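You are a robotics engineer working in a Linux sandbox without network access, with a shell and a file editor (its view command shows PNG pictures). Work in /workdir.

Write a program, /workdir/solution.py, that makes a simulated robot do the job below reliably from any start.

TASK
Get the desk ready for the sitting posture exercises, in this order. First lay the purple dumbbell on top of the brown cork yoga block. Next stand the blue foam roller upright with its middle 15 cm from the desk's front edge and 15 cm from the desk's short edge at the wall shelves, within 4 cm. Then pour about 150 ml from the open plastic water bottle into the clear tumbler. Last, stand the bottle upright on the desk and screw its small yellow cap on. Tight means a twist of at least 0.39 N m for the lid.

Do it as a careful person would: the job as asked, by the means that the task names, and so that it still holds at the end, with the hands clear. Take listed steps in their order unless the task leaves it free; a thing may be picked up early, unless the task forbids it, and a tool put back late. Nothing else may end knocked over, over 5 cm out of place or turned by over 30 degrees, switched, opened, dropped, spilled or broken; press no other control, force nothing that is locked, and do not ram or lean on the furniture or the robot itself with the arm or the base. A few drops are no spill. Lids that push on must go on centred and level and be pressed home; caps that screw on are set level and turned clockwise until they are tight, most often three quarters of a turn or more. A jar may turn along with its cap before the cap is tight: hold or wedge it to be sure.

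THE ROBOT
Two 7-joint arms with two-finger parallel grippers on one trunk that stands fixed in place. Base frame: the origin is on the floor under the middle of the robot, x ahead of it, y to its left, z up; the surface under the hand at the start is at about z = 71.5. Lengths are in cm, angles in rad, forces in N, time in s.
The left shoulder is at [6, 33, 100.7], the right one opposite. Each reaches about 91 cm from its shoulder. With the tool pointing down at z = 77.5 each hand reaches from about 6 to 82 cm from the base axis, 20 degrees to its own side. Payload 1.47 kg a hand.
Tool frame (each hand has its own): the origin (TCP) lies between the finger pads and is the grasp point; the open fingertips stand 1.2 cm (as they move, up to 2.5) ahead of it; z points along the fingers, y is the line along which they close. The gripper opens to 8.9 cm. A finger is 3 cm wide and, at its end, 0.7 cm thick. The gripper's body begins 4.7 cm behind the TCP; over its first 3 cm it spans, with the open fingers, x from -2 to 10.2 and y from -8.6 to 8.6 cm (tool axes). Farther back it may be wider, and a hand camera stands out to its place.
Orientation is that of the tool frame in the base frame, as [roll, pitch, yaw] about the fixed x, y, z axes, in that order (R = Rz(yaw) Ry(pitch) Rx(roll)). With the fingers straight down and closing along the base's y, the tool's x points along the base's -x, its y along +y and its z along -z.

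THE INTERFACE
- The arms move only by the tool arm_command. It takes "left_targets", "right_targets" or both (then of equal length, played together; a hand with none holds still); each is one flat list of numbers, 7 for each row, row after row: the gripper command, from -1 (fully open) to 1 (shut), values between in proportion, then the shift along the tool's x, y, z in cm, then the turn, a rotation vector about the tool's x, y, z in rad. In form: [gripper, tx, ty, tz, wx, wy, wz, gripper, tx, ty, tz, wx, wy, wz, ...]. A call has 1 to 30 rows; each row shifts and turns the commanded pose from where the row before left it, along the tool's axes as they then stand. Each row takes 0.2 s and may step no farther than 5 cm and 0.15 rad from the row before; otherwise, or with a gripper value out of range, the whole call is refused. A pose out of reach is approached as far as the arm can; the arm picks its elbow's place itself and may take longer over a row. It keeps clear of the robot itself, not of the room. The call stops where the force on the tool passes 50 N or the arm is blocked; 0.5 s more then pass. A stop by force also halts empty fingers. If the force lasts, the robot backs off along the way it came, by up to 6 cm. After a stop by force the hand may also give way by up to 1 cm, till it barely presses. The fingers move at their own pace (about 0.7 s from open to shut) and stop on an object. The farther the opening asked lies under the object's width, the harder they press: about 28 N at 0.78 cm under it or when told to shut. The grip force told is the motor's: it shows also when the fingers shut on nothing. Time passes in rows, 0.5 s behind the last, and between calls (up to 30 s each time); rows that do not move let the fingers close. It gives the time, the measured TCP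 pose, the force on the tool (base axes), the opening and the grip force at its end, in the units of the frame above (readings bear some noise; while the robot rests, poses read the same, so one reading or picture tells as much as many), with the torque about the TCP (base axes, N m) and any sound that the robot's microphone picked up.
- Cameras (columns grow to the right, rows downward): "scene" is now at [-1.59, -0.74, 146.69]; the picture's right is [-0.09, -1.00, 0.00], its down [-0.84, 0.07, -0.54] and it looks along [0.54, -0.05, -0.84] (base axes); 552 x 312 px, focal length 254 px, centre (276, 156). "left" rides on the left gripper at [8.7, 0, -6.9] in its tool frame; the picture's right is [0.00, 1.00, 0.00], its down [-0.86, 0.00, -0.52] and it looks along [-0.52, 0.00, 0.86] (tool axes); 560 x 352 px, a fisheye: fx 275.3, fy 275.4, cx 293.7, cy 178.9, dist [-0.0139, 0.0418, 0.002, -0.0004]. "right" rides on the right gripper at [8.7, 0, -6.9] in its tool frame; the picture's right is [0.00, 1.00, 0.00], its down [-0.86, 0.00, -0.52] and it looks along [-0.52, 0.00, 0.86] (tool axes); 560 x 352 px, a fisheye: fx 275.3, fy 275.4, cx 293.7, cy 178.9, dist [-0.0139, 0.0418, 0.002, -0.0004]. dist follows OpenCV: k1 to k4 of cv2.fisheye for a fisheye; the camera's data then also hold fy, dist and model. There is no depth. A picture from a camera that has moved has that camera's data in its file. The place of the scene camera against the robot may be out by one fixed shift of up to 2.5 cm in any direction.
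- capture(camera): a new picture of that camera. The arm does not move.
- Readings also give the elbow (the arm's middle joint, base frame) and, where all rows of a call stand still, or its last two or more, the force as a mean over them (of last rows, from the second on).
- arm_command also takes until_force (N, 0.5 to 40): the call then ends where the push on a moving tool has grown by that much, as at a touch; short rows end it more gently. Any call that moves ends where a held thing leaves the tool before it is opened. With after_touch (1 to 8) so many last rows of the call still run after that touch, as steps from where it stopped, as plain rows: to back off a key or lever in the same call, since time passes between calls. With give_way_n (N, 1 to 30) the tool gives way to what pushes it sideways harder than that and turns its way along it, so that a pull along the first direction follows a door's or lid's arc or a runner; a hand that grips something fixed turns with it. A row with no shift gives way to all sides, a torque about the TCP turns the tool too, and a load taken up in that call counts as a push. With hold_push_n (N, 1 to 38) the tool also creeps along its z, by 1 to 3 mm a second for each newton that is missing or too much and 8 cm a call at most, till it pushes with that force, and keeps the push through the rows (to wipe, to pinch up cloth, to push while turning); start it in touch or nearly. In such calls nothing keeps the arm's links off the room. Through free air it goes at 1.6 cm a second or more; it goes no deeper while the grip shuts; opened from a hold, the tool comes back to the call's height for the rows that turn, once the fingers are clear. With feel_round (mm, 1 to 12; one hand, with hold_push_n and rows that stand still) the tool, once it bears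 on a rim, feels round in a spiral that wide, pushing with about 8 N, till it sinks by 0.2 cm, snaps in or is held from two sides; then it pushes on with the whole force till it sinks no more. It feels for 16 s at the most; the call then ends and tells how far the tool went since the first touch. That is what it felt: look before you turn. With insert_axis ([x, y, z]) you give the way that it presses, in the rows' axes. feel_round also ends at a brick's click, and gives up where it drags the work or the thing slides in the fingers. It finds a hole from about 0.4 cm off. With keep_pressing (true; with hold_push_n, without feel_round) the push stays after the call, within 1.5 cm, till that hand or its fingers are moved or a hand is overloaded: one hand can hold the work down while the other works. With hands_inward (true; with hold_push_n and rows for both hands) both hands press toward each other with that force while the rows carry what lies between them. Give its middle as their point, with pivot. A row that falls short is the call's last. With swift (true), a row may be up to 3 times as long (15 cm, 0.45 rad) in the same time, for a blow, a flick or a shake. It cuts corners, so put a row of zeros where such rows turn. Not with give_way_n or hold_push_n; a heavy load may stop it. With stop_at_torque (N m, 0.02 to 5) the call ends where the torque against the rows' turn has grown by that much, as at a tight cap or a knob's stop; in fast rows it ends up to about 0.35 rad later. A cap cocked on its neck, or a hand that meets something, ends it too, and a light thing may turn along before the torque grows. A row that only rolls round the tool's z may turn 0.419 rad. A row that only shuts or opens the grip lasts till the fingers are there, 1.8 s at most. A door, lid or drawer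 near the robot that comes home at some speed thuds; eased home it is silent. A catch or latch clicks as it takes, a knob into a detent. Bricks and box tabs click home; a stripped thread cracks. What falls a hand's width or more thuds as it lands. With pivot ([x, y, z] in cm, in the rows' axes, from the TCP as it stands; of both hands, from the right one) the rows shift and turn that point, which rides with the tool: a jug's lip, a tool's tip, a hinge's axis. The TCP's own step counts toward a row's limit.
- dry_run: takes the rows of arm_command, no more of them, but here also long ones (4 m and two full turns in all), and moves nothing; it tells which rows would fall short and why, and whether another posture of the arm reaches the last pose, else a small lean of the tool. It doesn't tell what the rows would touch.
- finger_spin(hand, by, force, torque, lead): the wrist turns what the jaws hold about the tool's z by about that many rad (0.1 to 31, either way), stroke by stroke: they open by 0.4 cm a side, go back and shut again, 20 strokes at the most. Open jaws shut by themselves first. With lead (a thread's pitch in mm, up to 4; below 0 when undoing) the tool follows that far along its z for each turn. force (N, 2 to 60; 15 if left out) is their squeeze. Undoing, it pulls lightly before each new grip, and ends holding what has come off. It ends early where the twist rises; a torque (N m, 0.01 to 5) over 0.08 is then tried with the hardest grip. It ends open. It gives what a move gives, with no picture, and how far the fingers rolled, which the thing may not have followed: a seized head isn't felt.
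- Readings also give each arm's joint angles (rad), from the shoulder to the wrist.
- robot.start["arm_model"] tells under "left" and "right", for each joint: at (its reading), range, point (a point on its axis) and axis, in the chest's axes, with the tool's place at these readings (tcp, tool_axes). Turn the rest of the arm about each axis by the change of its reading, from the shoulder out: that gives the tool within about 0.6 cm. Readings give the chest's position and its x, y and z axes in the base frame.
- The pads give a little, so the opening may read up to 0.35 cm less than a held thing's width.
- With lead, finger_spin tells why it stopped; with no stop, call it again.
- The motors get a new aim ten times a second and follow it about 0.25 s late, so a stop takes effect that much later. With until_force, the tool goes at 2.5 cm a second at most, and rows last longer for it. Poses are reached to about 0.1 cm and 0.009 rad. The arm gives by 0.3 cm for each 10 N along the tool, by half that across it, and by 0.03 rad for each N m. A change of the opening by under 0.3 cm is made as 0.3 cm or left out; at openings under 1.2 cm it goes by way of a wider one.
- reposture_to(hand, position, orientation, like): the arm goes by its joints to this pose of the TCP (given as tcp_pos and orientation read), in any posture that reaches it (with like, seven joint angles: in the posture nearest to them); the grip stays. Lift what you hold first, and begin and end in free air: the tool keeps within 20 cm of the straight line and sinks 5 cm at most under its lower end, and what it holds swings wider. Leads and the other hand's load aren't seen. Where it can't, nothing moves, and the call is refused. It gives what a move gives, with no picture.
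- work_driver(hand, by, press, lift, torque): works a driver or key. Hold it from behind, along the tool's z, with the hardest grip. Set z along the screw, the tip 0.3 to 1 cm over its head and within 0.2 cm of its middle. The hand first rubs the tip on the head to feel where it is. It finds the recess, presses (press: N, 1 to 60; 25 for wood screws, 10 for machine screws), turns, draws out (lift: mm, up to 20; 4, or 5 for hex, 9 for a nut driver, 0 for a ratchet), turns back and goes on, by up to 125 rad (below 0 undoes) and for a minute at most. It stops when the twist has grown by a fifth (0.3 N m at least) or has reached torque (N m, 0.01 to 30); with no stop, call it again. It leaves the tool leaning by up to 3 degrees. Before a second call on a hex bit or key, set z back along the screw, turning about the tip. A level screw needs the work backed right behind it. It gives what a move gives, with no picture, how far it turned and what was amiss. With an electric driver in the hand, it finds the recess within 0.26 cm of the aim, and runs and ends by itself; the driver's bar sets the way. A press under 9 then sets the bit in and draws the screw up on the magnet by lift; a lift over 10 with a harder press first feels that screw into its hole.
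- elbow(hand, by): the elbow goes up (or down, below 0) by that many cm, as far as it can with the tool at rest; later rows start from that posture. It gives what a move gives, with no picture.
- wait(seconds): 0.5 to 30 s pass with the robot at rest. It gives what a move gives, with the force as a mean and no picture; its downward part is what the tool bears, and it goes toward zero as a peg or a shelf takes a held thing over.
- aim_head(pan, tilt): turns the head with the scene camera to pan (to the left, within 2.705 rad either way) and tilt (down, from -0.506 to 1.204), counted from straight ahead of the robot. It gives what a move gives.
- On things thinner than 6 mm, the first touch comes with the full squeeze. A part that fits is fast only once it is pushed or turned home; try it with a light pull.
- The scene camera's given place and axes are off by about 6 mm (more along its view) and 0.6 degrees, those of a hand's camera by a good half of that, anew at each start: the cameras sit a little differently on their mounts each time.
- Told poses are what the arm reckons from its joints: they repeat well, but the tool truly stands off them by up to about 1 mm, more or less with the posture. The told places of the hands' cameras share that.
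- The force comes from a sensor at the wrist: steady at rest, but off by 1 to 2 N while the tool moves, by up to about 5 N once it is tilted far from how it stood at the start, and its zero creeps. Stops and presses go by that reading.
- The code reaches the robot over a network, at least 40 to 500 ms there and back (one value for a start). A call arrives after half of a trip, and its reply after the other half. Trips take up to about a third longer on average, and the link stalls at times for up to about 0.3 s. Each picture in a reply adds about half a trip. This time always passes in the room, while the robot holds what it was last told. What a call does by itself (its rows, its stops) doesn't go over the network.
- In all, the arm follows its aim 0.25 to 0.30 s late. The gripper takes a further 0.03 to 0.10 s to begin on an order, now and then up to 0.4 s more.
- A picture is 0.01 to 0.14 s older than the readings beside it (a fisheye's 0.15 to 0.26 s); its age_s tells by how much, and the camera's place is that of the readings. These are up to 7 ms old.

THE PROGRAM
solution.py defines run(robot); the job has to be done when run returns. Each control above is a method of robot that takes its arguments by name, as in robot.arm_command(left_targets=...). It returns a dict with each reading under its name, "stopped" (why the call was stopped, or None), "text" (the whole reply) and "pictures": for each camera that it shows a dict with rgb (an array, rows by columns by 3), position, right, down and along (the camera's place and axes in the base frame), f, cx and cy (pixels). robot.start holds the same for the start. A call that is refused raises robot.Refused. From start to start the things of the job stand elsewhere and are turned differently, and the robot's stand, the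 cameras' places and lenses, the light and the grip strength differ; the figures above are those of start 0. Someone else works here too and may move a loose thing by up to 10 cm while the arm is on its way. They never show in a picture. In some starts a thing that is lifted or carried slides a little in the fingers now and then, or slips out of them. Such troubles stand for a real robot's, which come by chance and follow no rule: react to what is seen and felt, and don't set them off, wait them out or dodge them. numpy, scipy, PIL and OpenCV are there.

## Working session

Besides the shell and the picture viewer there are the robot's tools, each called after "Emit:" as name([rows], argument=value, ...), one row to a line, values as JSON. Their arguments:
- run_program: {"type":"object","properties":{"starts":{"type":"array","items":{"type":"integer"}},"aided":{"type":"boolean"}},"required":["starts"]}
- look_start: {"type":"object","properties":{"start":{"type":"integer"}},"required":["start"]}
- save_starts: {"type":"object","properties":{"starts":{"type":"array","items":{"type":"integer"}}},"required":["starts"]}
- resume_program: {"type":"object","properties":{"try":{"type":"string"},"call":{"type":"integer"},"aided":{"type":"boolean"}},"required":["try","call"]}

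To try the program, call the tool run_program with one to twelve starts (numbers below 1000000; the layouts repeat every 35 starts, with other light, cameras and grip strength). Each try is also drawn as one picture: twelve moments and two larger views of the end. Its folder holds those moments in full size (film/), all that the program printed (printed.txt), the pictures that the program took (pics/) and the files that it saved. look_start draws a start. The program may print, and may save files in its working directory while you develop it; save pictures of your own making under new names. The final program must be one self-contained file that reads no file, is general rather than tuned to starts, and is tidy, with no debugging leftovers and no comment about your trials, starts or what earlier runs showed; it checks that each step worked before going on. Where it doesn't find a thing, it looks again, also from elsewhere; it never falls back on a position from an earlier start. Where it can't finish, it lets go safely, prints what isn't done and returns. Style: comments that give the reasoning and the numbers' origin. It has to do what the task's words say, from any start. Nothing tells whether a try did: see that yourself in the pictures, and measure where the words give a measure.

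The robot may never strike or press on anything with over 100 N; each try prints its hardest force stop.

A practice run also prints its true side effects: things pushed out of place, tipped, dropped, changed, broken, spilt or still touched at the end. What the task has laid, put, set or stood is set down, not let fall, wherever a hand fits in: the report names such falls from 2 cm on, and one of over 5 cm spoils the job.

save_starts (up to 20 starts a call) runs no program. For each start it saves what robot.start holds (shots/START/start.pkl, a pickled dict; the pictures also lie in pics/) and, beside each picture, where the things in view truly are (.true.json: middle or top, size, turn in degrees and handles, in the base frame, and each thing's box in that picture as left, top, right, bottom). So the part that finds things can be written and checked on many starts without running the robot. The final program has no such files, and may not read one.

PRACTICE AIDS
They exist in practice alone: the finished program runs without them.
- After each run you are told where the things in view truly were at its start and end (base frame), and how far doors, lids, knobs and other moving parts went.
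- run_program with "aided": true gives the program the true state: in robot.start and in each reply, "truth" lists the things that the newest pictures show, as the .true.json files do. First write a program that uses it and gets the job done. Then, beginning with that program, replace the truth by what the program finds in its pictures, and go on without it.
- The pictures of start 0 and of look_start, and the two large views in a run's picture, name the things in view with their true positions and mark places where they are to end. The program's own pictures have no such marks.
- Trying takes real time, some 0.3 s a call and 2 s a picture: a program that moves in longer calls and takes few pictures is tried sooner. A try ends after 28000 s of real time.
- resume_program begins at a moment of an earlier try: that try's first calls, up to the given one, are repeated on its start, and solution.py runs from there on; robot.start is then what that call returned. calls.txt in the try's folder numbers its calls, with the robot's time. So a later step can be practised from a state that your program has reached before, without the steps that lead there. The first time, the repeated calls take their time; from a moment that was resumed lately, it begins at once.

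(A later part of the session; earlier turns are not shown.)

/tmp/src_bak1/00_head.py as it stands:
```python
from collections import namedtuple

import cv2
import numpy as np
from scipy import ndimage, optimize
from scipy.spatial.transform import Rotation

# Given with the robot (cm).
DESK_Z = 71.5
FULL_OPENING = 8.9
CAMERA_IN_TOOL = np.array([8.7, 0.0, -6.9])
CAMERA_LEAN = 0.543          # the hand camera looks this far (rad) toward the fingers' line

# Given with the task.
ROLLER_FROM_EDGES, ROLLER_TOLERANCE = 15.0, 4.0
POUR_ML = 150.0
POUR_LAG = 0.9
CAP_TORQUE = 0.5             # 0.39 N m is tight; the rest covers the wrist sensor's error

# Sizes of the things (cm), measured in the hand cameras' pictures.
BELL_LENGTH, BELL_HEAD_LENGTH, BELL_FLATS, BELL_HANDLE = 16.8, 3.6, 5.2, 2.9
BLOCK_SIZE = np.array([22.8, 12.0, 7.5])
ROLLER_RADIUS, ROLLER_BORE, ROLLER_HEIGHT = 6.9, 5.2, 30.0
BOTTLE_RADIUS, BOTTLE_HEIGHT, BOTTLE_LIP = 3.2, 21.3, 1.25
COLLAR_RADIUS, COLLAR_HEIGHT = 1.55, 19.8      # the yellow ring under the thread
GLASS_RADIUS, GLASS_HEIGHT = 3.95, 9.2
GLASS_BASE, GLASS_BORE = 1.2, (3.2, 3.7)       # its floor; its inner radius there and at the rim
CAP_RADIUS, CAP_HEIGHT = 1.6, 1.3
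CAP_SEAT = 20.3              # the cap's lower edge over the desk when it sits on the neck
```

```bash
cd /workdir; cat src/00_head.py src/10_geometry.py src/20_arm.py src/30_plan.py
```

```text
from collections import namedtuple
from contextlib import contextmanager

import cv2
import numpy as np
from scipy import ndimage, optimize
from scipy.spatial.transform import Rotation

# Given with the robot (cm).
DESK_Z = 71.5
FULL_OPENING = 8.9
CAMERA_IN_TOOL = np.array([8.7, 0.0, -6.9])
CAMERA_LEAN = 0.543          # the hand camera looks this far (rad) toward the fingers' line

# Given with the task.
ROLLER_FROM_EDGES, ROLLER_TOLERANCE = 15.0, 4.0
POUR_ML = 150.0
CAP_TORQUE = 0.5             # 0.39 N m is tight; the rest covers the wrist sensor's error

# Sizes of the things (cm), measured in the hand cameras' pictures.
BELL_LENGTH, BELL_HEAD_LENGTH, BELL_FLATS, BELL_HANDLE = 16.8, 3.6, 5.2, 2.9
BLOCK_SIZE = np.array([22.8, 12.0, 7.5])
ROLLER_RADIUS, ROLLER_BORE, ROLLER_HEIGHT = 6.9, 5.2, 30.0
BOTTLE_RADIUS, BOTTLE_HEIGHT, BOTTLE_LIP = 3.2, 21.3, 1.25
COLLAR_RADIUS, COLLAR_HEIGHT = 1.55, 20.05     # the yellow ring under the thread
GLASS_RADIUS, GLASS_HEIGHT = 3.95, 9.2
GLASS_BASE, GLASS_BORE = 1.2, (3.2, 3.7)       # its floor; its inner radius there and at the rim
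CAP_RADIUS, CAP_HEIGHT = 1.6, 1.3
CAP_SINK = 0.65              # how far the cap goes down over the lip before it is turned

GLASS_ML_PER_CM = 40.5       # the bottle's loss of weight against the rise in the tumbler
POUR_LAG = 0.9               # s that water still runs after a picture: its age, the link, the arm's delay
# ----------------------------------------------------------------------------
# Geometry helpers. All of them work on single values and on stacks.
# ----------------------------------------------------------------------------

UP = np.array([0.0, 0.0, 1.0])


    """This attempt at a step failed; a fresh one may work."""


class Trouble(Exception):
    """The job cannot go on; the message says why."""


def norm(v):
    return np.linalg.norm(v, axis=-1)


def unit(v):
    v = np.asarray(v, float)
    return v / np.maximum(norm(v), 1e-12)[..., None]


def point(xy, z):
    xy = np.asarray(xy, float)[..., :2]
    shape = np.broadcast_shapes(xy.shape[:-1], np.shape(z))
    return np.concatenate([np.broadcast_to(xy, shape + (2,)),
                           np.broadcast_to(z, shape)[..., None]], -1)


def heading(angle):
    """Level unit vector at that angle from the base's x."""
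    return np.stack([np.cos(angle), np.sin(angle), np.zeros_like(angle, float)], -1)


def wrap(angle, period=2 * np.pi):
    return (angle + period / 2) % period - period / 2


def turn(vector):
    """Rotation matrix of a rotation vector."""
    vector = np.asarray(vector, float)
    flat = Rotation.from_rotvec(vector.reshape(-1, 3).copy())
    return flat.as_matrix().reshape(vector.shape + (3,))


def turn_about(axis, angle):
    return turn(np.asarray(axis, float) * np.asarray(angle, float)[..., None])


def turn_between(a, b):
    """Rotation vector, in base axes, that takes orientation a to b."""
    m = b @ np.swapaxes(a, -1, -2)
    skew = np.stack([m[..., 2, 1] - m[..., 1, 2], m[..., 0, 2] - m[..., 2, 0],
                     m[..., 1, 0] - m[..., 0, 1]], -1)
    angle = np.arctan2(norm(skew), np.trace(m, axis1=-2, axis2=-1) - 1)
    return unit(skew + 1e-12 * UP) * angle[..., None]


def apply(matrix, vector):
    return (matrix @ np.asarray(vector, float)[..., None])[..., 0]


def tool_frame(z, x):
    """Orientation with the fingers along z and the camera's side toward x."""
    z, x = np.broadcast_arrays(unit(z), np.asarray(x, float))
    x = unit(x - z * np.sum(x * z, -1, keepdims=True))
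    return np.stack([x, np.cross(z, x), z], -1)


def fingers_down(angle):
    return tool_frame(-UP, heading(angle))


def chain_of_balls(a, b, radius_a, radius_b, count):
    return np.linspace([*a, radius_a], [*b, radius_b], count)


def ring(centre, radius, count=48):
    return centre + radius * heading(np.arange(count) * 2 * np.pi / count)
# ----------------------------------------------------------------------------
# The arms' kinematics and shape. The controller does not know the room, so
# every motion is played through on this model first.
# ----------------------------------------------------------------------------

# Balls (x, y, z, radius) that cover the right arm, link by link, from the
# shoulder with all joints at zero (stretched upward); the left arm is its
# mirror image. Fitted to the arms' outlines in the cameras' pictures.
LINK_BALLS = [
    chain_of_balls((0, 0, -22), (0, 0, 0), 5.2, 5.5, 4),
    np.array([(0, 9, 0, 5.2), (0, 9, 10, 5.2), (0, 1, 12, 5.2), (0, 0, 21, 4.8)]),
    np.array([(0, 1, 27, 5.5), (5.2, 0, 29.3, 5.5)]),
    np.vstack([chain_of_balls((5.2, -8, 29.3), (-1.5, -8, 38), 4.5, 4.5, 3),
               chain_of_balls((-2.5, -1, 37), (-2.5, 0, 49), 5.0, 4.5, 4)]),
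    chain_of_balls((-2.5, -1, 52), (-2.5, -7, 63.5), 4.4, 4.0, 4),
    np.array([(-2.5, 0.5, 63.5, 4.7), (-6.3, 0, 64.5, 4.7), (-10.1, 0, 64, 4.6),
              (-10.1, 0, 68, 4.4), (-10.1, 0, 72, 4.0)]),
]
LINK_SLACK = 1.2     # error of these balls and of the foreseen elbow, cm
HAND_SLACK = 0.4     # the hand's place is known much better
BASE, LINK, BODY, FINGER, LOAD = range(5)      # kinds of balls


def tip_reach(opening):
    """Fingertips ahead of the TCP: 1.2 cm open, 2.5 cm shut, on an arc between."""
    return 2.5 - 1.3 * (opening / FULL_OPENING) ** 2.6


def hand_balls(opening):
    """Balls in tool axes: the gripper's body with its camera, and its fingers."""
    body = [(8.7, 0, -7, 2.3), (5.5, 0, -10, 1.8), (-4, 0, -10.5, 2.4), (0, 0, -6.7, 2.2)]
    fingers = []
    for side in (-1, 1):
        half, tip = side * opening / 2, tip_reach(opening)
        body += [(0, side * 1.5, -13.5, 3.9), (0, side * 2.2, -10, 3.5), (0, side * 2.5, -6.7, 2.2),
                 (0, half + side * 2.6, tip - 7.6, 1.8)]
        fingers += [(0, half + side * 1.2, tip - 4.6, 1.6), (0, half + side * 0.3, tip - 2.3, 1.4),
                    (0.9, half + side * 0.3, tip - 0.6, 0.7), (-0.9, half + side * 0.3, tip - 0.6, 0.7)]
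    return np.array(body), np.array(fingers)


class Arm:
    def __init__(self, name, start):
        self.name = name
        self.side = 1 if name == "left" else -1
        model = start["arm_model"][name]
        chest, axes = np.array(start["chest position"]), np.array(start["chest axes"])
        self.low, self.high = np.array(model["range"]).T
        self.points = np.array(model["point"]) @ axes + chest
        self.axes = unit(np.array(model["axis"]) @ axes)
        # Turn the told model back to where all joints read zero.
        r, t = self.links(-np.array([model["at"]]))
        self.points, self.axes = apply(r[0], self.points) + t[0], apply(r[0], self.axes)
        self.tcp = r[0, 6] @ (np.array(model["tcp"]) @ axes + chest) + t[0, 6]
        tool = np.array(model["tool_axes"]) @ axes
        self.tool = r[0, 6] @ tool_frame(tool[2], tool[0])
        self.shoulder = self.points[0]
        balls = np.vstack(LINK_BALLS)
        self.ball_link = np.repeat(np.arange(6), [len(b) for b in LINK_BALLS])
        self.ball_centre = self.shoulder + balls[:, :3] * [1, -self.side, 1]
        self.ball_radius = balls[:, 3] + LINK_SLACK

    def links(self, q):
        """Rotation and shift of each link for the postures q (n by 7)."""
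        r, t = np.empty((len(q), 7, 3, 3)), np.empty((len(q), 7, 3))
        so_far, shift = np.eye(3), np.zeros(3)
        for i in range(7):
            k = np.cross(np.eye(3), self.axes[i])
            angle = q[:, i, None, None]
            own = np.eye(3) + np.sin(angle) * k + (1 - np.cos(angle)) * (k @ k)
            shift = shift + apply(so_far, self.points[i] - own @ self.points[i])
            so_far = so_far @ own
            r[:, i], t[:, i] = so_far, shift
        return r, t

    def pose(self, q):
        r, t = self.links(q)
        return r[:, 6] @ self.tcp + t[:, 6], r[:, 6] @ self.tool

    def follow(self, q, place, frame, rounds=2):
        """Least joint motion toward the poses, which is how the controller
        picks the elbow. Also gives the miss, with 1 rad counted as 30 cm."""
        for done in range(rounds + 1):
            r, t = self.links(q)
            tcp = r[:, 6] @ self.tcp + t[:, 6]
            miss = np.hstack([place - tcp, 30 * turn_between(r[:, 6] @ self.tool, frame)])
            if done == rounds:
                return q, norm(miss)
            axes, pivots = apply(r, self.axes), apply(r, self.points) + t
            jt = np.concatenate([np.cross(axes, tcp[:, None] - pivots), 30 * axes], -1)
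            step = apply(jt, np.linalg.solve(np.swapaxes(jt, 1, 2) @ jt + 0.3 * np.eye(6),
                                             miss[..., None])[..., 0])
            step /= np.maximum(1, np.abs(step).max(1, keepdims=True) / 0.5)
            q = np.clip(q + step, self.low + 0.08, self.high - 0.08)

    def guess(self, place, frame, rng):
        """A rough posture for each pose, with a random swivel of elbow and wrist."""
        n = len(place)
        wrist = place - 24.7 * frame[:, :, 2] - self.shoulder
        swivel = rng.uniform(-1.3, 1.3, n)
        return np.stack([-self.side * np.arctan2(wrist[:, 1], wrist[:, 0]) - swivel,
                         np.clip(norm(wrist) / 45 - 0.4, 0.3, 1.3) * rng.choice([-1, 1], n), swivel,
                         np.clip(3.3 - norm(wrist) / 28, 0.6, 2.7), rng.uniform(-2.8, 2.8, n),
                         rng.uniform(0.0, 1.8, n), rng.uniform(-2.5, 2.5, n)], -1)

    def spare(self, q):
        """How far each posture is from the nearest joint limit."""
        return np.minimum(q - self.low, self.high - q).min(1)

    def balls(self, q, opening, load=None):
        """Centres (n by m by 3), radii and kinds of the balls round arm, hand and load."""
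        r, t = self.links(q)
        body, fingers = hand_balls(opening)
        hand = np.vstack([body, fingers])
        kinds = ([BASE if link < 2 else LINK for link in self.ball_link]
                 + [BODY] * len(body) + [FINGER] * len(fingers))
        radii = np.concatenate([self.ball_radius, hand[:, 3] + HAND_SLACK])
        in_tool = np.broadcast_to(hand[:, :3], (len(q), len(hand), 3))
        if load is not None:
            load = np.broadcast_to(load, (len(q),) + load.shape[-2:])
            in_tool = np.concatenate([in_tool, load[..., :3]], 1)
            radii = np.concatenate([radii, load[0, :, 3] + HAND_SLACK])
            kinds += [LOAD] * load.shape[1]
        tcp, frame = r[:, 6] @ self.tcp + t[:, 6], r[:, 6] @ self.tool
        centres = np.concatenate([apply(r[:, self.ball_link], self.ball_centre) + t[:, self.ball_link],
                                  tcp[:, None] + in_tool @ np.swapaxes(frame, 1, 2)], 1)
        return centres.astype(np.float32), radii.astype(np.float32), np.array(kinds)


class Post:
    """An upright cylinder that stands on the floor."""

    def __init__(self, xy, radius, top):
        self.x, self.y, self.radius, self.top = float(xy[0]), float(xy[1]), radius, top

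    def distance(self, p):
        out = np.hypot(p[..., 0] - self.x, p[..., 1] - self.y) - self.radius
        return outside_distance(out, p[..., 2] - self.top)


class Box:
    def __init__(self, centre, size, yaw=0.0):
        self.centre, self.half = np.float32(centre), np.float32(size) / 2
        self.frame = np.float32(turn(UP * yaw))

    @classmethod
    def spanning(cls, low, high):
        return cls((np.array(low) + high) / 2, np.array(high) - low)

    def distance(self, p):
        out = np.abs((p - self.centre) @ self.frame) - self.half
        return outside_distance(outside_distance(out[..., 0], out[..., 1]), out[..., 2])


class Balls:
    def __init__(self, centres, radii):
        self.centres, self.radii = centres, radii

    @classmethod
    def round(cls, arm, q, opening, load=None):
        centres, radii, _ = arm.balls(np.reshape(q, (1, 7)), opening, load)
        return cls(centres[0], radii)

    @classmethod
    def joined(cls, many):
        """One set for all, without the balls that stick out by less than 0.7 cm."""
        kept = many[0]
        for balls in many[1:]:
            new = kept.distance(balls.centres) + balls.radii > 0.7
            kept = cls(np.vstack([kept.centres, balls.centres[new]]), np.hstack([kept.radii, balls.radii[new]]))
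        return kept

    def distance(self, p):
        flat, least = np.float32(p).reshape(-1, 3), []
        for part in np.array_split(flat, len(flat) // 2000 + 1):
            square = (part * part).sum(1)[:, None] - 2 * part @ self.centres.T + (self.centres ** 2).sum(1)
            least.append((np.sqrt(np.maximum(square, 0)) - self.radii).min(1))
        return np.concatenate(least).reshape(p.shape[:-1])


def outside_distance(a, b):
    return np.hypot(np.maximum(a, 0), np.maximum(b, 0)) + np.minimum(np.maximum(a, b), 0)


def clearance(arm, q, opening, obstacles, load=None, touch=()):
    """Least gap for each posture. Fingers and load may meet what touch names."""
    centres, radii, kinds = arm.balls(q, opening, load)
    least = np.full(len(q), 99.0)
    for name, obstacle in obstacles.items():
        # The base and upper arm reach nothing but the other arm.
        use = ((kinds != BASE) | isinstance(obstacle, Balls)) & ((kinds < FINGER) | (name not in touch))
        least = np.minimum(least, (obstacle.distance(centres[:, use]) - radii[use]).min(1))
    # The hand against its own arm's base and upper arm.
    near, far = kinds == BASE, (kinds >= BODY) | (np.arange(len(kinds)) >= np.sum(arm.ball_link < 4))
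    own = norm(centres[:, near, None] - centres[:, None, far]) - radii[near, None] - radii[far]
    return np.minimum(least, own.min((1, 2)) + 1.0)
# ----------------------------------------------------------------------------
# Rehearsing motions on the model.
# ----------------------------------------------------------------------------

ROOMY = 2.5          # more clearance than this earns nothing more, cm

# A straight move of the tool to a pose. load: balls round the held thing, in
# tool axes. touch: what fingers and load may meet. ignore: what is no obstacle.
Step = namedtuple("Step", "place frame opening load touch ignore", defaults=(None, (), ()))


class Rehearsal:
    """Plays steps for many alternatives at once. Each keeps its least
    clearance; one that is out of reach or runs into something drops out.
    Without obstacles it is the replay of a chosen way, and leaves a trail."""

    def __init__(self, arm, q, obstacles, alive=True):
        self.arm, self.obstacles, self.q = arm, obstacles, q.copy()
        self.alive = np.ones(len(q), bool) & alive
        self.gap = np.full(len(q), ROOMY)
        self.spare = np.full(len(q), 0.4)
        self.travel = np.zeros(len(q))
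        self.trail = []          # each step's name and the balls that it sweeps

    def play(self, name, step):
        n, live = len(self.q), np.flatnonzero(self.alive)
        if not len(live):
            return
        obstacles = {thing: o for thing, o in self.obstacles.items() if thing not in step.ignore}
        place, frame = np.zeros((n, 3)), np.tile(np.eye(3), (n, 1, 1))
        place[live], frame[live] = self.arm.pose(self.q[live])
        shift, spin = step.place - place, turn_between(frame, step.frame)
        count = int(max(norm(shift[live]).max() / 3.5, norm(spin[live]).max() / 0.17)) + 1
        for share in np.arange(1, count + 1) / count:
            q, miss = self.arm.follow(self.q[live], place[live] + share * shift[live],
                                      turn(share * spin[live]) @ frame[live])
            load = step.load if step.load is None or step.load.ndim == 2 else step.load[live]
            stride = np.abs(q - self.q[live]).max(1)
            self.q[live] = q
            if not self.obstacles:
                self.trail.append((name, Balls.round(self.arm, q, step.opening, load)))
                continue
            gap = clearance(self.arm, q, step.opening, obstacles, load, step.touch)
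            self.travel[live] += stride
            self.gap[live] = np.minimum(self.gap[live], gap)
            self.spare[live] = np.minimum(self.spare[live], self.arm.spare(q))
            # A long stride of a joint for a short step of the tool means a singular posture.
            self.alive[live] = (miss < 0.08) & (gap > -1.5) & (stride < 0.5) & (self.spare[live] > 0.1)
            live = np.flatnonzero(self.alive)
            if not len(live):
                break

    def cost(self):
        """Touching counts most, then a joint near its limit, then joint travel."""
        cost = (2.0 * (ROOMY - self.gap) + 20 * np.maximum(0.3 - self.gap, 0)
                + 12 * (0.4 - self.spare) + 0.25 * self.travel)
        return np.where(self.alive, cost, np.inf)


class Motion:
    """A family of ways to do one thing with one hand. A subclass gives the
    spans of its free choices, its steps for any choices and what it prefers."""

    spans = {}
    in_hand = ()         # the choices that a grip fixes
    closing_in = ("grasp",)      # the steps after "near" that bring the fingers round the thing
    snug = None          # opening for a second, deeper grip at the step "deep"
    samples, tries = 3000, 600       # alternatives drawn by plan and by adapt
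    least_gap = -0.4     # the balls have that much slack even on the hand

    def __init__(self, arm, room):
        self.arm, self.hand, self.room = arm, arm.name, room
        self.cost, self.gap = np.inf, -np.inf
        self.low, self.high = np.array(list(self.spans.values()), float).T
        self.choice = self.posture = None

    def steps(self, c):
        raise NotImplementedError

    def dislike(self, c):
        return 0.0

    def named(self, choices):
        return dict(zip(self.spans, choices.T))

    def pose(self, name):
        step = self.steps(self.named(self.choice[None]))[name]
        return np.reshape(step.place, 3), np.reshape(step.frame, (3, 3))

    def rehearse(self, choices, q, obstacles, begin=None, alive=True):
        steps = self.steps(self.named(choices))
        rehearsal = Rehearsal(self.arm, q, obstacles, alive)
        for name in list(steps)[list(steps).index(begin) if begin else 0:]:
            rehearsal.play(name, steps[name])
        return rehearsal

    def draw(self, n, rng):
        """Choices from the whole spans; half of them keep nearer to zero."""
        choices = rng.uniform(self.low, self.high, (n, len(self.low)))
        return choices * np.where(rng.random((n, 1)) < 0.5, rng.random(choices.shape), 1)

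    def vary(self, choices, share, rng):
        return np.clip(choices + share * (self.high - self.low) * rng.normal(size=choices.shape),
                       self.low, self.high)

    def plan(self, q_now, obstacles, rng):
        """Picks the choices and the posture to begin in: a wide draw, then
        rounds of variations on the best. An earlier call's result stays if it was better."""
        choices, q = self.draw(self.samples, rng), None
        for share in (0.1, 0.06, 0.03, None):
            first = next(iter(self.steps(self.named(choices)).values()))
            place = np.broadcast_to(first.place, (len(choices), 3))
            frame = np.broadcast_to(first.frame, (len(choices), 3, 3))
            q, miss = self.arm.follow(self.arm.guess(place, frame, rng) if q is None else q, place, frame, 16)
            rehearsal = self.rehearse(choices, q, obstacles, alive=miss < 0.1)
            # With the upper arm upright two joints share an axis, and reposture_to may split them otherwise.
            cost = (rehearsal.cost() + self.dislike(self.named(choices))
                    + 0.4 * norm(q - q_now) + 10 * np.maximum(0.25 - np.abs(q[:, 1]), 0))
            best = np.argsort(cost)[:min(20, np.isfinite(cost).sum())]
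            if not len(best):
                return
            if share:
                more = np.repeat(best, 400 // len(best))
                choices = np.vstack([choices[best], self.vary(choices[more], share, rng)])
                q = np.vstack([q[best], q[more] + rng.normal(0, 2 * share, (len(more), 7))])
        if cost[best[0]] < self.cost:
            self.choice, self.posture = choices[best[0]], q[best[0]]
            self.cost, self.gap = cost[best[0]], rehearsal.gap[best[0]]

    def adapt(self, q_now, obstacles, rng, begin=None, keep=()):
        """Plans the steps from begin on for the arm as it stands, with the
        choices in keep unchanged. Tells whether there is a way."""
        free = np.array([name not in keep for name in self.spans])
        known = self.choice is not None
        old = self.choice if known else np.zeros(len(free))
        for n in (1, self.tries):
            choices = np.vstack([old, self.vary(np.tile(old, (n // 2, 1)), 0.06, rng), self.draw(n // 2, rng)])
            choices = np.where(free, choices, old)
            rehearsal = self.rehearse(choices, np.tile(q_now, (len(choices), 1)), obstacles, begin)
            cost = rehearsal.cost() + self.dislike(self.named(choices))
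            best = np.argmin(cost)
            good = np.isfinite(cost[best]) and rehearsal.gap[best] > (1.0 if n == 1 else self.least_gap)
            if good and (known or n > 1):
                self.choice = choices[best]
                return True
        return False

    def last_posture(self):
        return self.rehearse(self.choice[None], self.posture[None], {}).q[0]

    def swept(self, begin=None):
        """The space that the planned way needs, from the end of step begin on."""
        names, balls = zip(*self.rehearse(self.choice[None], self.posture[None], {}).trail)
        return Balls.joined(balls[max(i for i, name in enumerate(names) if name == begin) if begin else 0:])


def joint_route(arm, start, goal, opening, obstacles, rng, direct=True):
    """Postures from start to goal between which the joints may go straight.
    Random trees grow from both ends until they meet; the longer that takes,
    the less clearance they ask for, down to 1 cm."""
    ends = clearance(arm, np.array([start, goal]), opening, obstacles)

    def is_clear(a, b):
        a, b = np.broadcast_arrays(a, b)
        shares = np.linspace(0, 1, int(np.abs(b - a).max() / 0.08) + 3)[:, None, None]
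        q = a + shares * (b - a)
        gap = clearance(arm, q.reshape(-1, 7), opening, obstacles).reshape(len(shares), -1)
        # Close to its ends the route cannot have more room than they have.
        return (gap >= np.minimum(wanted, np.minimum(ends[0] - 0.4 + 4 * np.abs(q - start).max(-1),
                                                     ends[1] - 0.4 + 4 * np.abs(q - goal).max(-1)))).all(0)

    if ends[1] < -1.0:
        return None
    trees = [[[start]], [[goal]]]        # each branch lists its postures from the root on
    for wanted in np.linspace(ROOMY, 1.0, 30):
        a, b = (np.array([branch[-1] for branch in tree]) for tree in trees)
        apart = norm(a[:, None] - b) * rng.uniform(1, 1.5, (len(a), len(b)))
        i, j = np.unravel_index(np.argsort(apart, None)[:40], apart.shape)
        meet = np.flatnonzero(is_clear(a[i], b[j]) & (direct | (i + j > 0)))
        if len(meet):
            rest, route = (trees[0][i[meet[0]]] + trees[1][j[meet[0]]][::-1])[1:], [start]
            while rest:      # leave out what a straight move can pass by
                reach = is_clear(route[-1], np.array(rest))
                reach[-1] &= direct or len(route) > 1
                skip = max(np.flatnonzero(reach), default=0)
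                route, rest = route + [rest[skip]], rest[skip + 1:]
            return route[1:]
        for tree, tips in zip(trees, (a, b)):
            aims = start + rng.random((60, 1)) * (goal - start) + rng.normal(0, 1, (60, 7)) * rng.uniform(0.2, 1.3, (60, 1))
            nearest = np.argmin(norm(aims[:, None] - tips), 1)
            way = np.clip(aims, arm.low + 0.15, arm.high - 0.15) - tips[nearest]
            new = tips[nearest] + way * np.minimum(1, rng.uniform(0.2, 0.9, 60) / np.abs(way).max(1))[:, None]
            tree += [tree[nearest[k]] + [new[k]] for k in np.flatnonzero(is_clear(tips[nearest], new))]
    return None
```

```bash
cd /workdir; cat src/40_rig.py src/50_view.py src/60_room.py
```

```text
# ----------------------------------------------------------------------------
# The robot's controls, in base-frame terms.
# ----------------------------------------------------------------------------


class Rig:
    def __init__(self, robot):
        self.robot, self.now = robot, robot.start
        self.arms = {hand: Arm(hand, robot.start) for hand in ("left", "right")}
        self.asked = {hand: self.width(hand) for hand in self.arms}

    def pose(self, hand):
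        return (np.array(self.now[hand + "_tcp_pos"]),
                Rotation.from_euler("xyz", self.now[hand + "_orientation"]).as_matrix())

    def joints(self, hand):
        return np.array(self.now[hand + "_joint angles"])

    def width(self, hand):
        return self.now[hand + "_gripper_width"]

    def send(self, hand, rows, **options):
        """Plays rows of (shift, turn); gives why they stopped early, or None."""
        grip = float(np.clip(1 - 2 * self.asked[hand] / FULL_OPENING, -1, 1))
        for i in range(0, len(rows), 30):
            flat = [float(x) for row in rows[i:i + 30] for x in (grip, *row)]
            self.now = self.robot.arm_command(**{hand + "_targets": flat}, **options)
            if self.now["stopped"]:
                return self.now["stopped"]
        return None

    def glide(self, hand, poses, step=3.5, spin=0.12, ease=True, **options):
        """Straight moves through the poses, in one call as far as it can."""
        place, frame = self.pose(hand)
        rows = []
        for to_place, to_frame in poses:
            shift, swing = to_place - place, turn_between(frame, to_frame)
            n = max(1, int(np.ceil(max(norm(shift) / step, norm(swing) / spin))))
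            # Half-length rows at both ends keep the jerk on a held thing small.
            shares = np.ones(n) if not ease or n < 2 else np.r_[0.5, np.ones(n - 1), 0.5]
            for share in shares / n:
                rows.append((*(frame.T @ shift * share), *(frame.T @ swing * share)))
                frame = turn(swing * share) @ frame
            place, frame = to_place, to_frame
        return self.send(hand, rows, **options)

    def move(self, hand, place, frame=None, **options):
        frame = self.pose(hand)[1] if frame is None else frame
        return self.glide(hand, [(np.asarray(place, float), frame)], **options)

    def shift(self, hand, by, **options):
        return self.move(hand, self.pose(hand)[0] + by, **options)

    def grip(self, hand, opening):
        self.asked[hand] = opening
        self.send(hand, [np.zeros(6)])
        return self.width(hand)

    def weigh(self, hand):
        """The upward force on the hand, as a mean at rest."""
        self.now = self.robot.wait(seconds=0.5)
        return self.now[hand + "_mean force"][2]

    def swing(self, hand, route):
        """Joint moves, in pieces so short that they keep to the rehearsed
        line. Tells whether the arm got there."""
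        arm, q = self.arms[hand], self.joints(hand)
        for goal in route:
            pieces = int(np.ceil(np.abs(goal - q).max() / 0.9))
            for like in np.linspace(q, goal, pieces + 1)[1:]:
                place, frame = arm.pose(like[None])
                try:
                    self.now = self.robot.reposture_to(
                        hand=hand, position=place[0].tolist(), like=like.tolist(),
                        orientation=Rotation.from_matrix(frame[0]).as_euler("xyz").tolist())
                except self.robot.Refused:
                    return False
                if self.now["stopped"]:
                    return False
            q = goal
        return True

    def screw(self, hand, by, torque):
        """Turns a cap (clockwise, if by is over 0) until it takes the torque.
        Gives the angle and whether it did. 2.7 mm is a PET bottle's pitch."""
        self.now = self.robot.finger_spin(hand=hand, by=by, force=15, torque=torque, lead=float(np.copysign(2.7, by)))
        self.asked[hand] = self.width(hand)
        return abs(self.now["fingers rolled"]), "rose to the torque" in (self.now["stopped"] or "")

    def picture(self, camera):
        return self.robot.capture(camera=camera)["pictures"][camera]
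# ----------------------------------------------------------------------------
# Pictures.
# ----------------------------------------------------------------------------


def ramp(x, zero_at, one_at):
    return np.clip((x - zero_at) / (one_at - zero_at), 0, 1)


class View:
    """A hand camera's picture, its colours taken against the desk's and walls'
    near-white so that exposure and colour cast drop out."""

    def __init__(self, picture, bodies):
        self.position = np.array(picture["position"], float)
        self.axes = np.array([picture["right"], picture["down"], picture["along"]], float)
        self.focal = np.array([picture["f"], picture["fy"]])
        self.centre = np.array([picture["cx"], picture["cy"]])
        self.lens = picture["dist"]
        rgb = cv2.GaussianBlur(np.float32(picture["rgb"]), (0, 0), 0.6) + 3
        red, green, blue = np.moveaxis(rgb / self.white(rgb), -1, 0)
        self.light = np.maximum(np.maximum(red, green), blue)
        self.redness, self.blueness = np.log(red / green), np.log(blue / green)
        self.saturation = np.hypot(self.redness, self.blueness)
        self.hue = np.degrees(np.arctan2(self.blueness, self.redness))
        self.open = self.past(bodies)

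    @staticmethod
    def white(rgb):
        pixels = rgb[::4, ::4].reshape(-1, 3)
        pixels = pixels[(pixels.max(1) < 253) & (np.ptp(np.log(pixels), axis=1) < 0.35)]
        pixels = pixels[pixels.sum(1) >= np.percentile(pixels.sum(1), 50)]
        near = np.ptp(np.log(pixels / np.median(pixels, 0)), axis=1)
        return np.median(pixels[near <= np.percentile(near, 70)], 0).astype(np.float32)

    def past(self, bodies):
        """1 where the lens draws a picture and none of the robot's balls is in the way."""
        height, width = self.light.shape
        rays = self.ray(np.stack(np.meshgrid(np.arange(1.5, width, 4), np.arange(1.5, height, 4)), -1))
        free = rays @ self.axes[2] > np.cos(1.12)
        for body in bodies:
            to, radii = body.centres - self.position, body.radii - HAND_SLACK
            others = norm(to) > radii + 2.0          # not the camera's own housing
            free &= (rays @ unit(to[others]).T < np.sqrt(1 - (radii[others] / norm(to[others])) ** 2)).all(-1)
        return cv2.resize(np.float32(free), (width, height), interpolation=cv2.INTER_NEAREST)

    def bend(self, angle):
        k, square = self.lens, angle * angle
        return angle * (1 + square * (k[0] + square * (k[1] + square * (k[2] + square * k[3]))))

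    def pixel(self, p):
        local = (np.asarray(p, float) - self.position) @ self.axes.T
        angle = np.minimum(np.arctan2(norm(local[..., :2]), local[..., 2]), 1.6)
        return unit(local[..., :2]) * self.bend(angle)[..., None] * self.focal + self.centre

    def ray(self, pixel):
        flat = (np.asarray(pixel, float) - self.centre) / self.focal
        table = np.linspace(0, 1.6, 800)
        angle = np.interp(norm(flat), self.bend(table), table)
        return point(unit(flat) * np.sin(angle)[..., None], np.cos(angle)) @ self.axes

    def sample(self, image, p):
        """The image's values where the points (rows by columns by 3) show; 0 outside it."""
        pixel = np.float32(self.pixel(p))
        return cv2.remap(np.float32(image), pixel[..., 0], pixel[..., 1], cv2.INTER_LINEAR)

    def colour(self, hue, spread, saturation):
        """0 to 1: near that hue (degrees), and more saturated than that."""
        return (ramp(np.abs(wrap(self.hue - hue, 360)), spread + 5, spread - 5)
                * ramp(self.saturation, 0.75 * saturation, 1.25 * saturation) * ramp(self.light, 0.15, 0.22))

    # Hues as measured on the things. The saturations are about half of theirs,
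    # which puts a blurred outline in its right place.
    def purple(self):
        return self.colour(62, 25, 0.25)

    def blue(self):
        return self.colour(153, 25, 0.24)

    def cork(self):
        # The wooden floor has the same hue but is paler; the orange rug is stronger.
        return self.colour(-58, 11, 0.27) * ramp(self.saturation, 0.6, 0.5)

    def label_blue(self):
        return self.colour(120, 20, 0.2)

    def yellow(self):
        return self.colour(-84, 14, 0.36)
# ----------------------------------------------------------------------------
# What stands where.
# ----------------------------------------------------------------------------

ROUND_THINGS = {"roller": (ROLLER_RADIUS, ROLLER_HEIGHT), "bottle": (BOTTLE_RADIUS, BOTTLE_HEIGHT),
                "tumbler": (GLASS_RADIUS, GLASS_HEIGHT), "cap": (CAP_RADIUS, CAP_HEIGHT)}


class Room:
    """The latest sighting of each thing: its x, y and turn."""

    def __init__(self):
        self.corner = None       # the desk's front edge (x) and its edge at the shelves (y)
        self.at = {}
        self.bell_floor = DESK_Z     # the level that the dumbbell lies on

    def roller_goal(self):
        return self.corner + (ROLLER_FROM_EDGES, -ROLLER_FROM_EDGES)

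    def solid(self, name):
        at = self.at[name]
        if name == "dumbbell":
            return Box(point(at, self.bell_floor + BELL_FLATS / 2), (BELL_LENGTH, 5.9, BELL_FLATS), at[2])
        if name == "block":
            return Box(point(at, DESK_Z + BLOCK_SIZE[2] / 2), BLOCK_SIZE, at[2])
        radius, height = ROUND_THINGS[name]
        return Post(at, radius, DESK_Z + height)

    def obstacles(self):
        robot = {"deck": Box.spanning((-20, -50, 0), (16, 50, 74.5)), "head": Post((-7, 0), 7, 165)}
        if self.corner is None:      # nothing is seen yet: stay near, and above the tallest thing
            return {**robot, "unseen things": Box.spanning((17, -200, 0), (200, 200, DESK_Z + ROLLER_HEIGHT + 1)),
                    "unseen furniture": Box.spanning((58, -200, 0), (200, 200, 300))}
        front, left = self.corner

        def zone(behind_front, right_of_left, top):
            return Box.spanning((front + behind_front, left - 150, 0),
                                (front + 200, left - right_of_left, DESK_Z + top))

        # The rear of the desk carries other equipment in rising rows; it and the
        # shelves are kept clear as whole zones, measured from the desk's corner.
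        return {
            "desk": zone(0, 0, 0),
            "timer": zone(28, 51, 5.5),
            "low row": zone(31, 24, 7),
            "middle row": zone(40, 65, 13),
            "back row": zone(59, 48, 32),
            "pedal exerciser": zone(28, 110, 32),
            "shelves": Box.spanning((front + 45, left + 7, 0), (300, 300, 300)),
            "wall cupboard": Box.spanning((front + 38, left - 5, DESK_Z + 59), (300, 300, 300)),
            **robot,
            **{name: self.solid(name) for name in self.at},
        }
```

```bash
cd /workdir; cat src/55_find.py
```

```text
# ----------------------------------------------------------------------------
# Finding things. A finder gets some views, the room and, if there is one, the
# last sighting; it gives x, y and turn, or None.
# ----------------------------------------------------------------------------

MOVED_AT_MOST = 13.0     # someone may shift a thing by 10 cm
SEEN_WITHIN = 2.0        # how far two sightings of a thing at rest may differ


def level_grid(low, high, cell, z):
    axes = [np.arange(a, b + cell / 2, cell) for a, b in zip(low, high)]
    return point(np.stack(np.meshgrid(*axes, indexing="ij"), -1), z)


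def search_area(room, near, reach=MOVED_AT_MOST):
    """Round the last sighting, or else the desk as far as the arms reach."""
    front, left = room.corner
    low, high = np.array([front + 0.5, left - 125]), np.array([front + 72, left - 0.5])
    if near is None:
        return low, high
    middle = np.clip(near[:2], low, high)
    return np.maximum(low, middle - reach), np.minimum(high, middle + reach)


def peaks(score, grid, apart, count):
    """Places of the highest local maxima, that many cells apart."""
    tops = np.argwhere((score == ndimage.maximum_filter(score, apart)) & (score > 0))
    return [grid[i, j] for i, j in sorted(tops, key=lambda ij: -score[tuple(ij)])[:count]]


def climb(score, x, steps, rounds):
    """Pattern search, which does not mind a score that is counted in pixels."""
    x, steps = np.array(x, float), np.array(steps, float)
    best = score(x)
    for _ in range(rounds):
        for _ in range(12):
            tries = x + np.vstack([np.diag(steps), -np.diag(steps)])[np.tile(steps, 2) > 0]
            scores = [score(other) for other in tries]
            if max(scores) <= best:
                break
            x, best = tries[np.argmax(scores)], max(scores)
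        steps /= 2
    return x, best


# ---- Solid things: by their outline -----------------------------------------


def prism(section, start, end):
    """Points on the edges of a bar along x with that cross-section (y, z)."""
    return np.array([(x, y, z) for x in np.linspace(start, end, 5) for y, z in section])


def drum(radius, bottom, top):
    return np.vstack([ring(z * UP, radius, 28) for z in np.linspace(bottom, top, 3)])


def bell_outline():
    def section(radius, corners):
        return ring(np.zeros(3), radius, corners)[:, :2] + (0, BELL_FLATS / 2)

    head = section(BELL_FLATS / np.sqrt(3) - ROUNDING, 6)
    inner, outer = BELL_LENGTH / 2 - BELL_HEAD_LENGTH + ROUNDING, BELL_LENGTH / 2 - ROUNDING
    return [prism(head, -outer, -inner), prism(head, inner, outer), prism(section(BELL_HANDLE / 2, 12), -inner, inner)]


# Each thing as convex parts, with its foot's middle at the origin.
ROUNDING = 0.15      # what rounded edges take off an outline, cm
BELL_OUTLINE = bell_outline()
BLOCK_OUTLINE = [prism([(y * BLOCK_SIZE[1], z) for y in (-0.5, 0, 0.5) for z in (0, BLOCK_SIZE[2])],
                       -BLOCK_SIZE[0] / 2, BLOCK_SIZE[0] / 2)]
ROLLER_OUTLINE = [drum(ROLLER_RADIUS - ROUNDING, 0, ROLLER_HEIGHT - ROUNDING)]
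ROLLER_CORE = ring(ROLLER_HEIGHT * UP, 5.8, 28)     # the black core and bore, seen from above
CAP_OUTLINE = [drum(CAP_RADIUS - ROUNDING, 0, CAP_HEIGHT - ROUNDING)]


class Outline:
    """Lays a thing's outline over the views. A pixel of its colour counts +1,
    one of another colour -1, and one where something may stand before it 0."""

    def __init__(self, views, colour, parts, floor=DESK_Z, hole=None):
        self.parts, self.floor, self.hole = parts, floor, hole
        self.votes = {}
        for view in views:
            own, sure = colour(view), view.open.copy()
            if hole is None:
                sure *= (1 - view.blue()) * (1 - view.purple()) * ramp(view.light, 0.28, 0.36)
            self.votes[view] = np.float32(own - (1 - own) * sure)

    def covered(self, view, at):
        """That view's votes under the outline."""
        frame, foot, votes = turn(at[2] * UP), point(at, self.floor), self.votes[view]

        def shape(points):
            return cv2.convexHull(np.int32(16 * view.pixel(points @ frame.T + foot)))[:, 0]

        shapes = [shape(part) for part in self.parts]
        low = np.maximum(np.vstack(shapes).min(0) // 16, 0)
        high = np.minimum(np.vstack(shapes).max(0) // 16 + 2, votes.shape[::-1])
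        if (high <= low).any() or unit(foot - view.position) @ view.axes[2] < 0.2:
            return np.zeros(0)
        mask = np.zeros((high - low)[::-1], np.uint8)
        for corners in shapes:
            cv2.fillConvexPoly(mask, np.int32(corners - 16 * low), 1, shift=4)
        if self.hole is not None and view.position[2] > self.floor + self.hole[0, 2]:
            cv2.fillConvexPoly(mask, np.int32(shape(self.hole) - 16 * low), 0, shift=4)
        return votes[low[1]:high[1], low[0]:high[0]][mask > 0]

    def score(self, at):
        return sum(float(self.covered(view, at).sum()) for view in self.votes)

    def agreement(self, at):
        """Share of the counted pixels that have the colour, and of all that count.
        The views disagree by up to a centimetre, so each is judged at its own best place."""
        places = at + level_grid((-0.5, -0.5), (0.5, 0.5), 0.5, 0.0).reshape(-1, 3)
        votes = np.concatenate([max((self.covered(view, place) for place in places), key=np.sum) for view in self.votes])
        counted = np.abs(votes).sum() + 1e-6
        return np.maximum(votes, 0).sum() / counted, counted / (len(votes) + 1)

    def guesses(self, area, cell, turns):
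        """The poses at which the most of some points just inside the thing fall on its colour."""
        points = np.vstack([0.92 * part + 0.08 * part.mean(0) for part in self.parts])
        points = points[np.linspace(0, len(points) - 1, 23).astype(int)]
        grid, yaws = level_grid(*area, cell, self.floor), np.arange(12 if turns else 1) * np.pi / 12
        hits = np.zeros((len(yaws),) + grid.shape[:2])
        for hit, yaw in zip(hits, yaws):
            spread = (grid[:, :, None] + points @ turn(yaw * UP).T).reshape(len(grid), -1, 3)
            for view, votes in self.votes.items():
                hit += view.sample(np.maximum(votes, 0), spread).reshape(hit.shape + (-1,)).sum(-1)
        return peaks(hits.max(0), point(grid, yaws[hits.argmax(0)]), 5, 4)

    def find(self, area, near, cell, turns):
        """The best fit's score and pose. Three quarters of it must have the colour, a third be in sight."""
        fits = []
        for guess in self.guesses(area, cell, turns) + ([] if near is None else [near]):
            at, score = climb(self.score, guess, (cell, cell, 0.16 * turns), 6)
            right, seen = self.agreement(at)
            inside = (area[0] - 1 < at[:2]).all() and (at[:2] < area[1] + 1).all()
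            if right > 0.75 and seen > 0.33 and score > 30 and inside:
                fits.append((score, at))
        return max(fits, key=lambda fit: fit[0], default=(0, None))


def find_roller(views, room, near):
    return Outline(views, View.blue, ROLLER_OUTLINE, hole=ROLLER_CORE).find(search_area(room, near), near, 1.5, False)[1]


def find_block(views, room, near):
    return Outline(views, View.cork, BLOCK_OUTLINE).find(search_area(room, near), near, 1.5, True)[1]


def find_dumbbell(views, room, near):
    """Tries the block's top as well as the desk, and notes which one it lies on."""
    def fit(floor):
        return Outline(views, View.purple, BELL_OUTLINE, floor).find(search_area(room, near), near, 1.5, True)

    floor, (score, at) = DESK_Z, fit(DESK_Z)
    if "block" in room.at:
        top = DESK_Z + BLOCK_SIZE[2]
        on_top = fit(top)
        if on_top[0] > score and room.solid("block").distance(point(on_top[1], top - 1)) < 0:
            at, floor = on_top[1], top
    if at is not None:
        room.bell_floor = floor
    return at


def find_cap(views, room, near):
    """Other yellow things are larger: the cap's colour must end with its outline."""
    area = search_area(room, near)
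    area[1][0] = min(area[1][0], room.corner[0] + 35)
    at = Outline(views, View.yellow, CAP_OUTLINE).find(area, near, 0.5, False)[1]
    if at is None or Outline(views, View.yellow, [drum(2 * CAP_RADIUS, 0, CAP_HEIGHT)]).agreement(at)[0] > 0.6:
        return None
    # The middle of the colour is finer than the outline's fit.
    grid = level_grid(at[:2] - 2.6, at[:2] + 2.6, 0.04, DESK_Z + CAP_HEIGHT / 2)
    return point(np.average(grid, (0, 1), sum(view.sample(view.yellow(), grid) for view in views)), 0.0)


# ---- Clear things: by a ring ------------------------------------------------


def ring_contrast(view, image, centre, radius, width):
    """For 36 places round a level ring: the image on it, less the image beside it."""
    rings = np.array([ring(centre, radius + side * width, 36) for side in (0, -1, 1)])
    on, inside, outside = view.sample(image, rings)
    return on - (inside + outside) / 2


def find_ring(views, images, room, near, z, radius, width):
    """The level ring that the images show best. One view cannot tell it from a
    larger ring farther off, so a search takes two, and two thirds of its length.
    To confirm a known place half of it will do, if that stands out clearly."""
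    if near is None and len(views) < 2:
        return None
    hidden, least = (33, 0.03) if near is None else (50, 0.08)
    area, cell = search_area(room, near, SEEN_WITHIN), width / 4
    grid = level_grid(area[0] - radius - width, area[1] + radius + width, cell, z)
    reach = radius + 1.6 * width
    off = (norm(level_grid((-reach, -reach), (reach, reach), cell, 0.0)) - radius) / (width / 2)
    kernel = np.float32((1 - off ** 2) * np.exp(-off ** 2 / 2))
    total = 0
    for view, image in zip(views, images):
        # The views disagree by up to half a centimetre, so each one's peaks are widened.
        match = cv2.filter2D(view.sample(image, grid), -1, kernel - kernel.mean())
        total = total + ndimage.maximum_filter(np.maximum(match, 0), 1 + 2 * int(0.4 / cell) * (len(views) > 1))
    best, found = least, None
    for place in peaks(ndimage.gaussian_filter(total, 1), grid, int(radius / cell), 6):
        fits = []
        for view, image in zip(views, images):
            centre, _ = climb(lambda p: ring_contrast(view, image, p, radius, width).mean(), place, (0.2, 0.2, 0), 4)
            fits.append((np.percentile(ring_contrast(view, image, centre, radius, width), hidden), *centre[:2]))
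        fits = np.array(sorted(fits, reverse=True)[:2])
        centre = fits[:, 1:].mean(0)
        inside = (area[0] - 0.5 < centre).all() and (centre < area[1] + 0.5).all()
        if fits[:, 0].mean() > best and fits[-1, 0] > least / 2 and inside:
            best, found = fits[:, 0].mean(), point(centre, 0.0)
    find_ring.best = best  # DEV
    return found


def yellowness(view):
    return ramp(np.abs(wrap(view.hue + 82, 360)), 24, 14) * ramp(view.saturation, 0.03, 0.5)


def find_bottle(views, room, near):
    return find_ring(views, [yellowness(view) for view in views], room, near, DESK_Z + COLLAR_HEIGHT, COLLAR_RADIUS, 0.8)


def thin_dark_lines(view):
    light = np.log(np.float32(view.light))
    return ramp(cv2.morphologyEx(light, cv2.MORPH_BLACKHAT, np.ones((7, 7), np.uint8)), 0.02, 0.25)


def find_tumbler(views, room, near):
    return find_ring(views, [thin_dark_lines(view) for view in views], room, near,
                     DESK_Z + GLASS_HEIGHT, GLASS_RADIUS - 0.1, 0.7)


FINDERS = {"roller": find_roller, "block": find_block, "dumbbell": find_dumbbell,
           "bottle": find_bottle, "tumbler": find_tumbler, "cap": find_cap}


# ---- Water, and things in the hand ------------------------------------------


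def near_wall(view, at, z, radius):
    """Points on the side of an upright vessel that faces the camera: a row for each height z."""
    facing = np.arctan2(*(view.position[:2] - at[:2])[::-1]) + np.linspace(-0.9, 0.9, 50)
    return point(at, DESK_Z + z)[:, None] + np.reshape(radius, (-1, 1, 1)) * heading(facing)


def water_in_tumbler(view, at):
    """In ml. The surface shows as a greenish disc: along the tumbler's near
    wall its edge is a level step down in redness. The first 25 ml are too faint."""
    z = np.arange(GLASS_BASE - 0.5, GLASS_HEIGHT - 0.6, 0.04)
    radius = np.interp(z, (GLASS_BASE, GLASS_HEIGHT), GLASS_BORE)
    redness = view.sample(view.redness, near_wall(view, at, z, radius)).mean(1)
    drop = -ndimage.gaussian_filter1d(redness, 4, order=1, mode="nearest") / 0.04
    view.level = (z[np.argmax(drop)], drop.max())  # DEV
    return GLASS_ML_PER_CM * max(z[np.argmax(drop)] - GLASS_BASE, 0.0) if drop.max() > 0.025 else 0.0


class Rim:
    """The tumbler's rim in the pictures of a camera at rest. Glare and what is
    behind it hide parts of it, so each picture is held against the first."""

    def __init__(self, view, at):
        self.centre = point(at, DESK_Z + GLASS_HEIGHT)
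        self.first = self.contrast(view)

    def contrast(self, view):
        return np.maximum(ring_contrast(view, thin_dark_lines(view), self.centre, GLASS_RADIUS - 0.1, 0.7), 0)

    def remains(self, view):
        """The share that still shows, of what the robot does not hide: over 0.6
        with the bottle's neck before it, and about 0.1 of a rim that is gone."""
        shown = view.sample(view.open, ring(self.centre, GLASS_RADIUS, 36)[None])[0] + 0.01
        return np.sum(shown * np.minimum(self.contrast(view), self.first)) / np.sum(shown * self.first)


class Label:
    """The blue band round the foot of the bottle's label, seen from the hand
    that grips it. While the bottle keeps its place there, the band keeps its pixels."""

    cell = 0.05

    def __init__(self, view, at):
        self.pixels = np.float32(view.pixel(near_wall(view, at, np.arange(2.0, 9.5, self.cell), BOTTLE_RADIUS)))
        self.first = self.edges(view)

    def edges(self, view):
        # Squared, the near side's band outweighs the far side's, which shows through the water.
        blue = np.float32(view.label_blue() * np.minimum(2 * view.saturation, 1) ** 2)
        band = cv2.remap(blue, self.pixels, None, cv2.INTER_LINEAR).mean(1)
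        view.band = band  # DEV
        if band.max() < 0.1:
            raise Again("the bottle is not between the fingers")
        return ndimage.gaussian_filter1d(band, 2, order=1, mode="nearest")

    def slide(self, view):
        return self.cell * (np.argmax(np.correlate(self.first, self.edges(view), "full")) + 1 - len(self.first))


def print_on_dumbbell(view, middle, outward):
    """The pale "1 kg" on an end face as if seen head-on, centred; None if it does not show."""
    across, down = np.meshgrid(*[np.arange(-64, 65) * 0.05] * 2)
    face = middle + across[..., None] * np.cross(UP, outward) - down[..., None] * UP
    inside = ndimage.binary_fill_holes(view.sample(view.purple(), face) > 0.5)
    inside = ndimage.binary_erosion(inside, iterations=4) & (np.hypot(across, down) < 2.3)
    if inside.mean() < 0.3:      # the whole disc is 0.4 of the patch
        return None
    saturation = view.sample(view.saturation, face)
    ink = inside * ramp(saturation / np.median(saturation[inside]), 0.8, 0.4)
    if ink.mean() < 0.005:
        return None
    ink = ndimage.gaussian_filter(ndimage.shift(ink, 64 - np.array(ndimage.center_of_mass(ink)), order=1), 1.5)
    return ink / np.linalg.norm(ink)


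def sixths_between(before, after):
    """By how many sixths of a turn, anticlockwise, the one print is turned from the other."""
    return max(range(-2, 4), key=lambda k: np.sum(after * ndimage.rotate(before, 60 * k, reshape=False, order=1)))


def find_held_cap(view, place, frame):
    """Where the cap's middle shows along the line between the fingers."""
    y, z = np.meshgrid(np.arange(-2.4, 2.41, 0.04), np.arange(-1.0, 6.3, 0.04))
    cap = view.sample(view.colour(-76, 22, 0.33), place + y[..., None] * frame[:, 1] + z[..., None] * frame[:, 2])
    patches = ndimage.label(ndimage.binary_opening(cap > 0.5, iterations=3))[0]
    largest = patches == 1 + np.argmax(np.bincount(patches.ravel(), minlength=2)[1:])
    if largest.mean() < 0.1:
        raise Again("the cap is not in the fingers")
    return y[largest].mean()


def cap_is_on(view, bottle):
    outline = Outline([view], View.yellow, CAP_OUTLINE, DESK_Z + BOTTLE_HEIGHT - 0.9)
    return outline.find((bottle[:2] - SEEN_WITHIN, bottle[:2] + SEEN_WITHIN), bottle, 0.5, False)[1] is not None


# ---- The desk ---------------------------------------------------------------


def find_edge(views, grid):
    """The row of the grid at which the pale desk top begins after the darker floor."""
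    steps, counts = 0, 1e-6
    for view in views:
        pale = ramp(view.light, 0.55, 0.85) * ramp(view.saturation, 0.25, 0.12)
        value, seen = view.sample(pale, grid), view.sample(view.open * (1 - view.blue()), grid) > 0.9
        both = seen[8:] & seen[:-8]
        steps = steps + ((value[8:] - value[:-8]) * both).sum(1)
        counts = counts + both.sum(1)
    step = np.where(counts > 0.3 * grid.shape[1], steps / counts, 0)
    if step.max() < 0.4:
        return None
    # The desk's top runs on to the wall, so its edge is the first clear step.
    rows = ndimage.label(step > 0.6 * step.max())[0] == 1
    return np.average(grid[4:-4, 0][rows], axis=0, weights=step[rows])


def find_desk_corner(views):
    front = find_edge(views, level_grid((10, -20), (45, 35), 0.15, DESK_Z))
    if front is None:
        return None
    left = find_edge(views, level_grid((front[0] + 1, 25), (front[0] + 25, 68), 0.15, DESK_Z).swapaxes(0, 1)[::-1])
    return None if left is None else np.array([front[0], left[1]])
```

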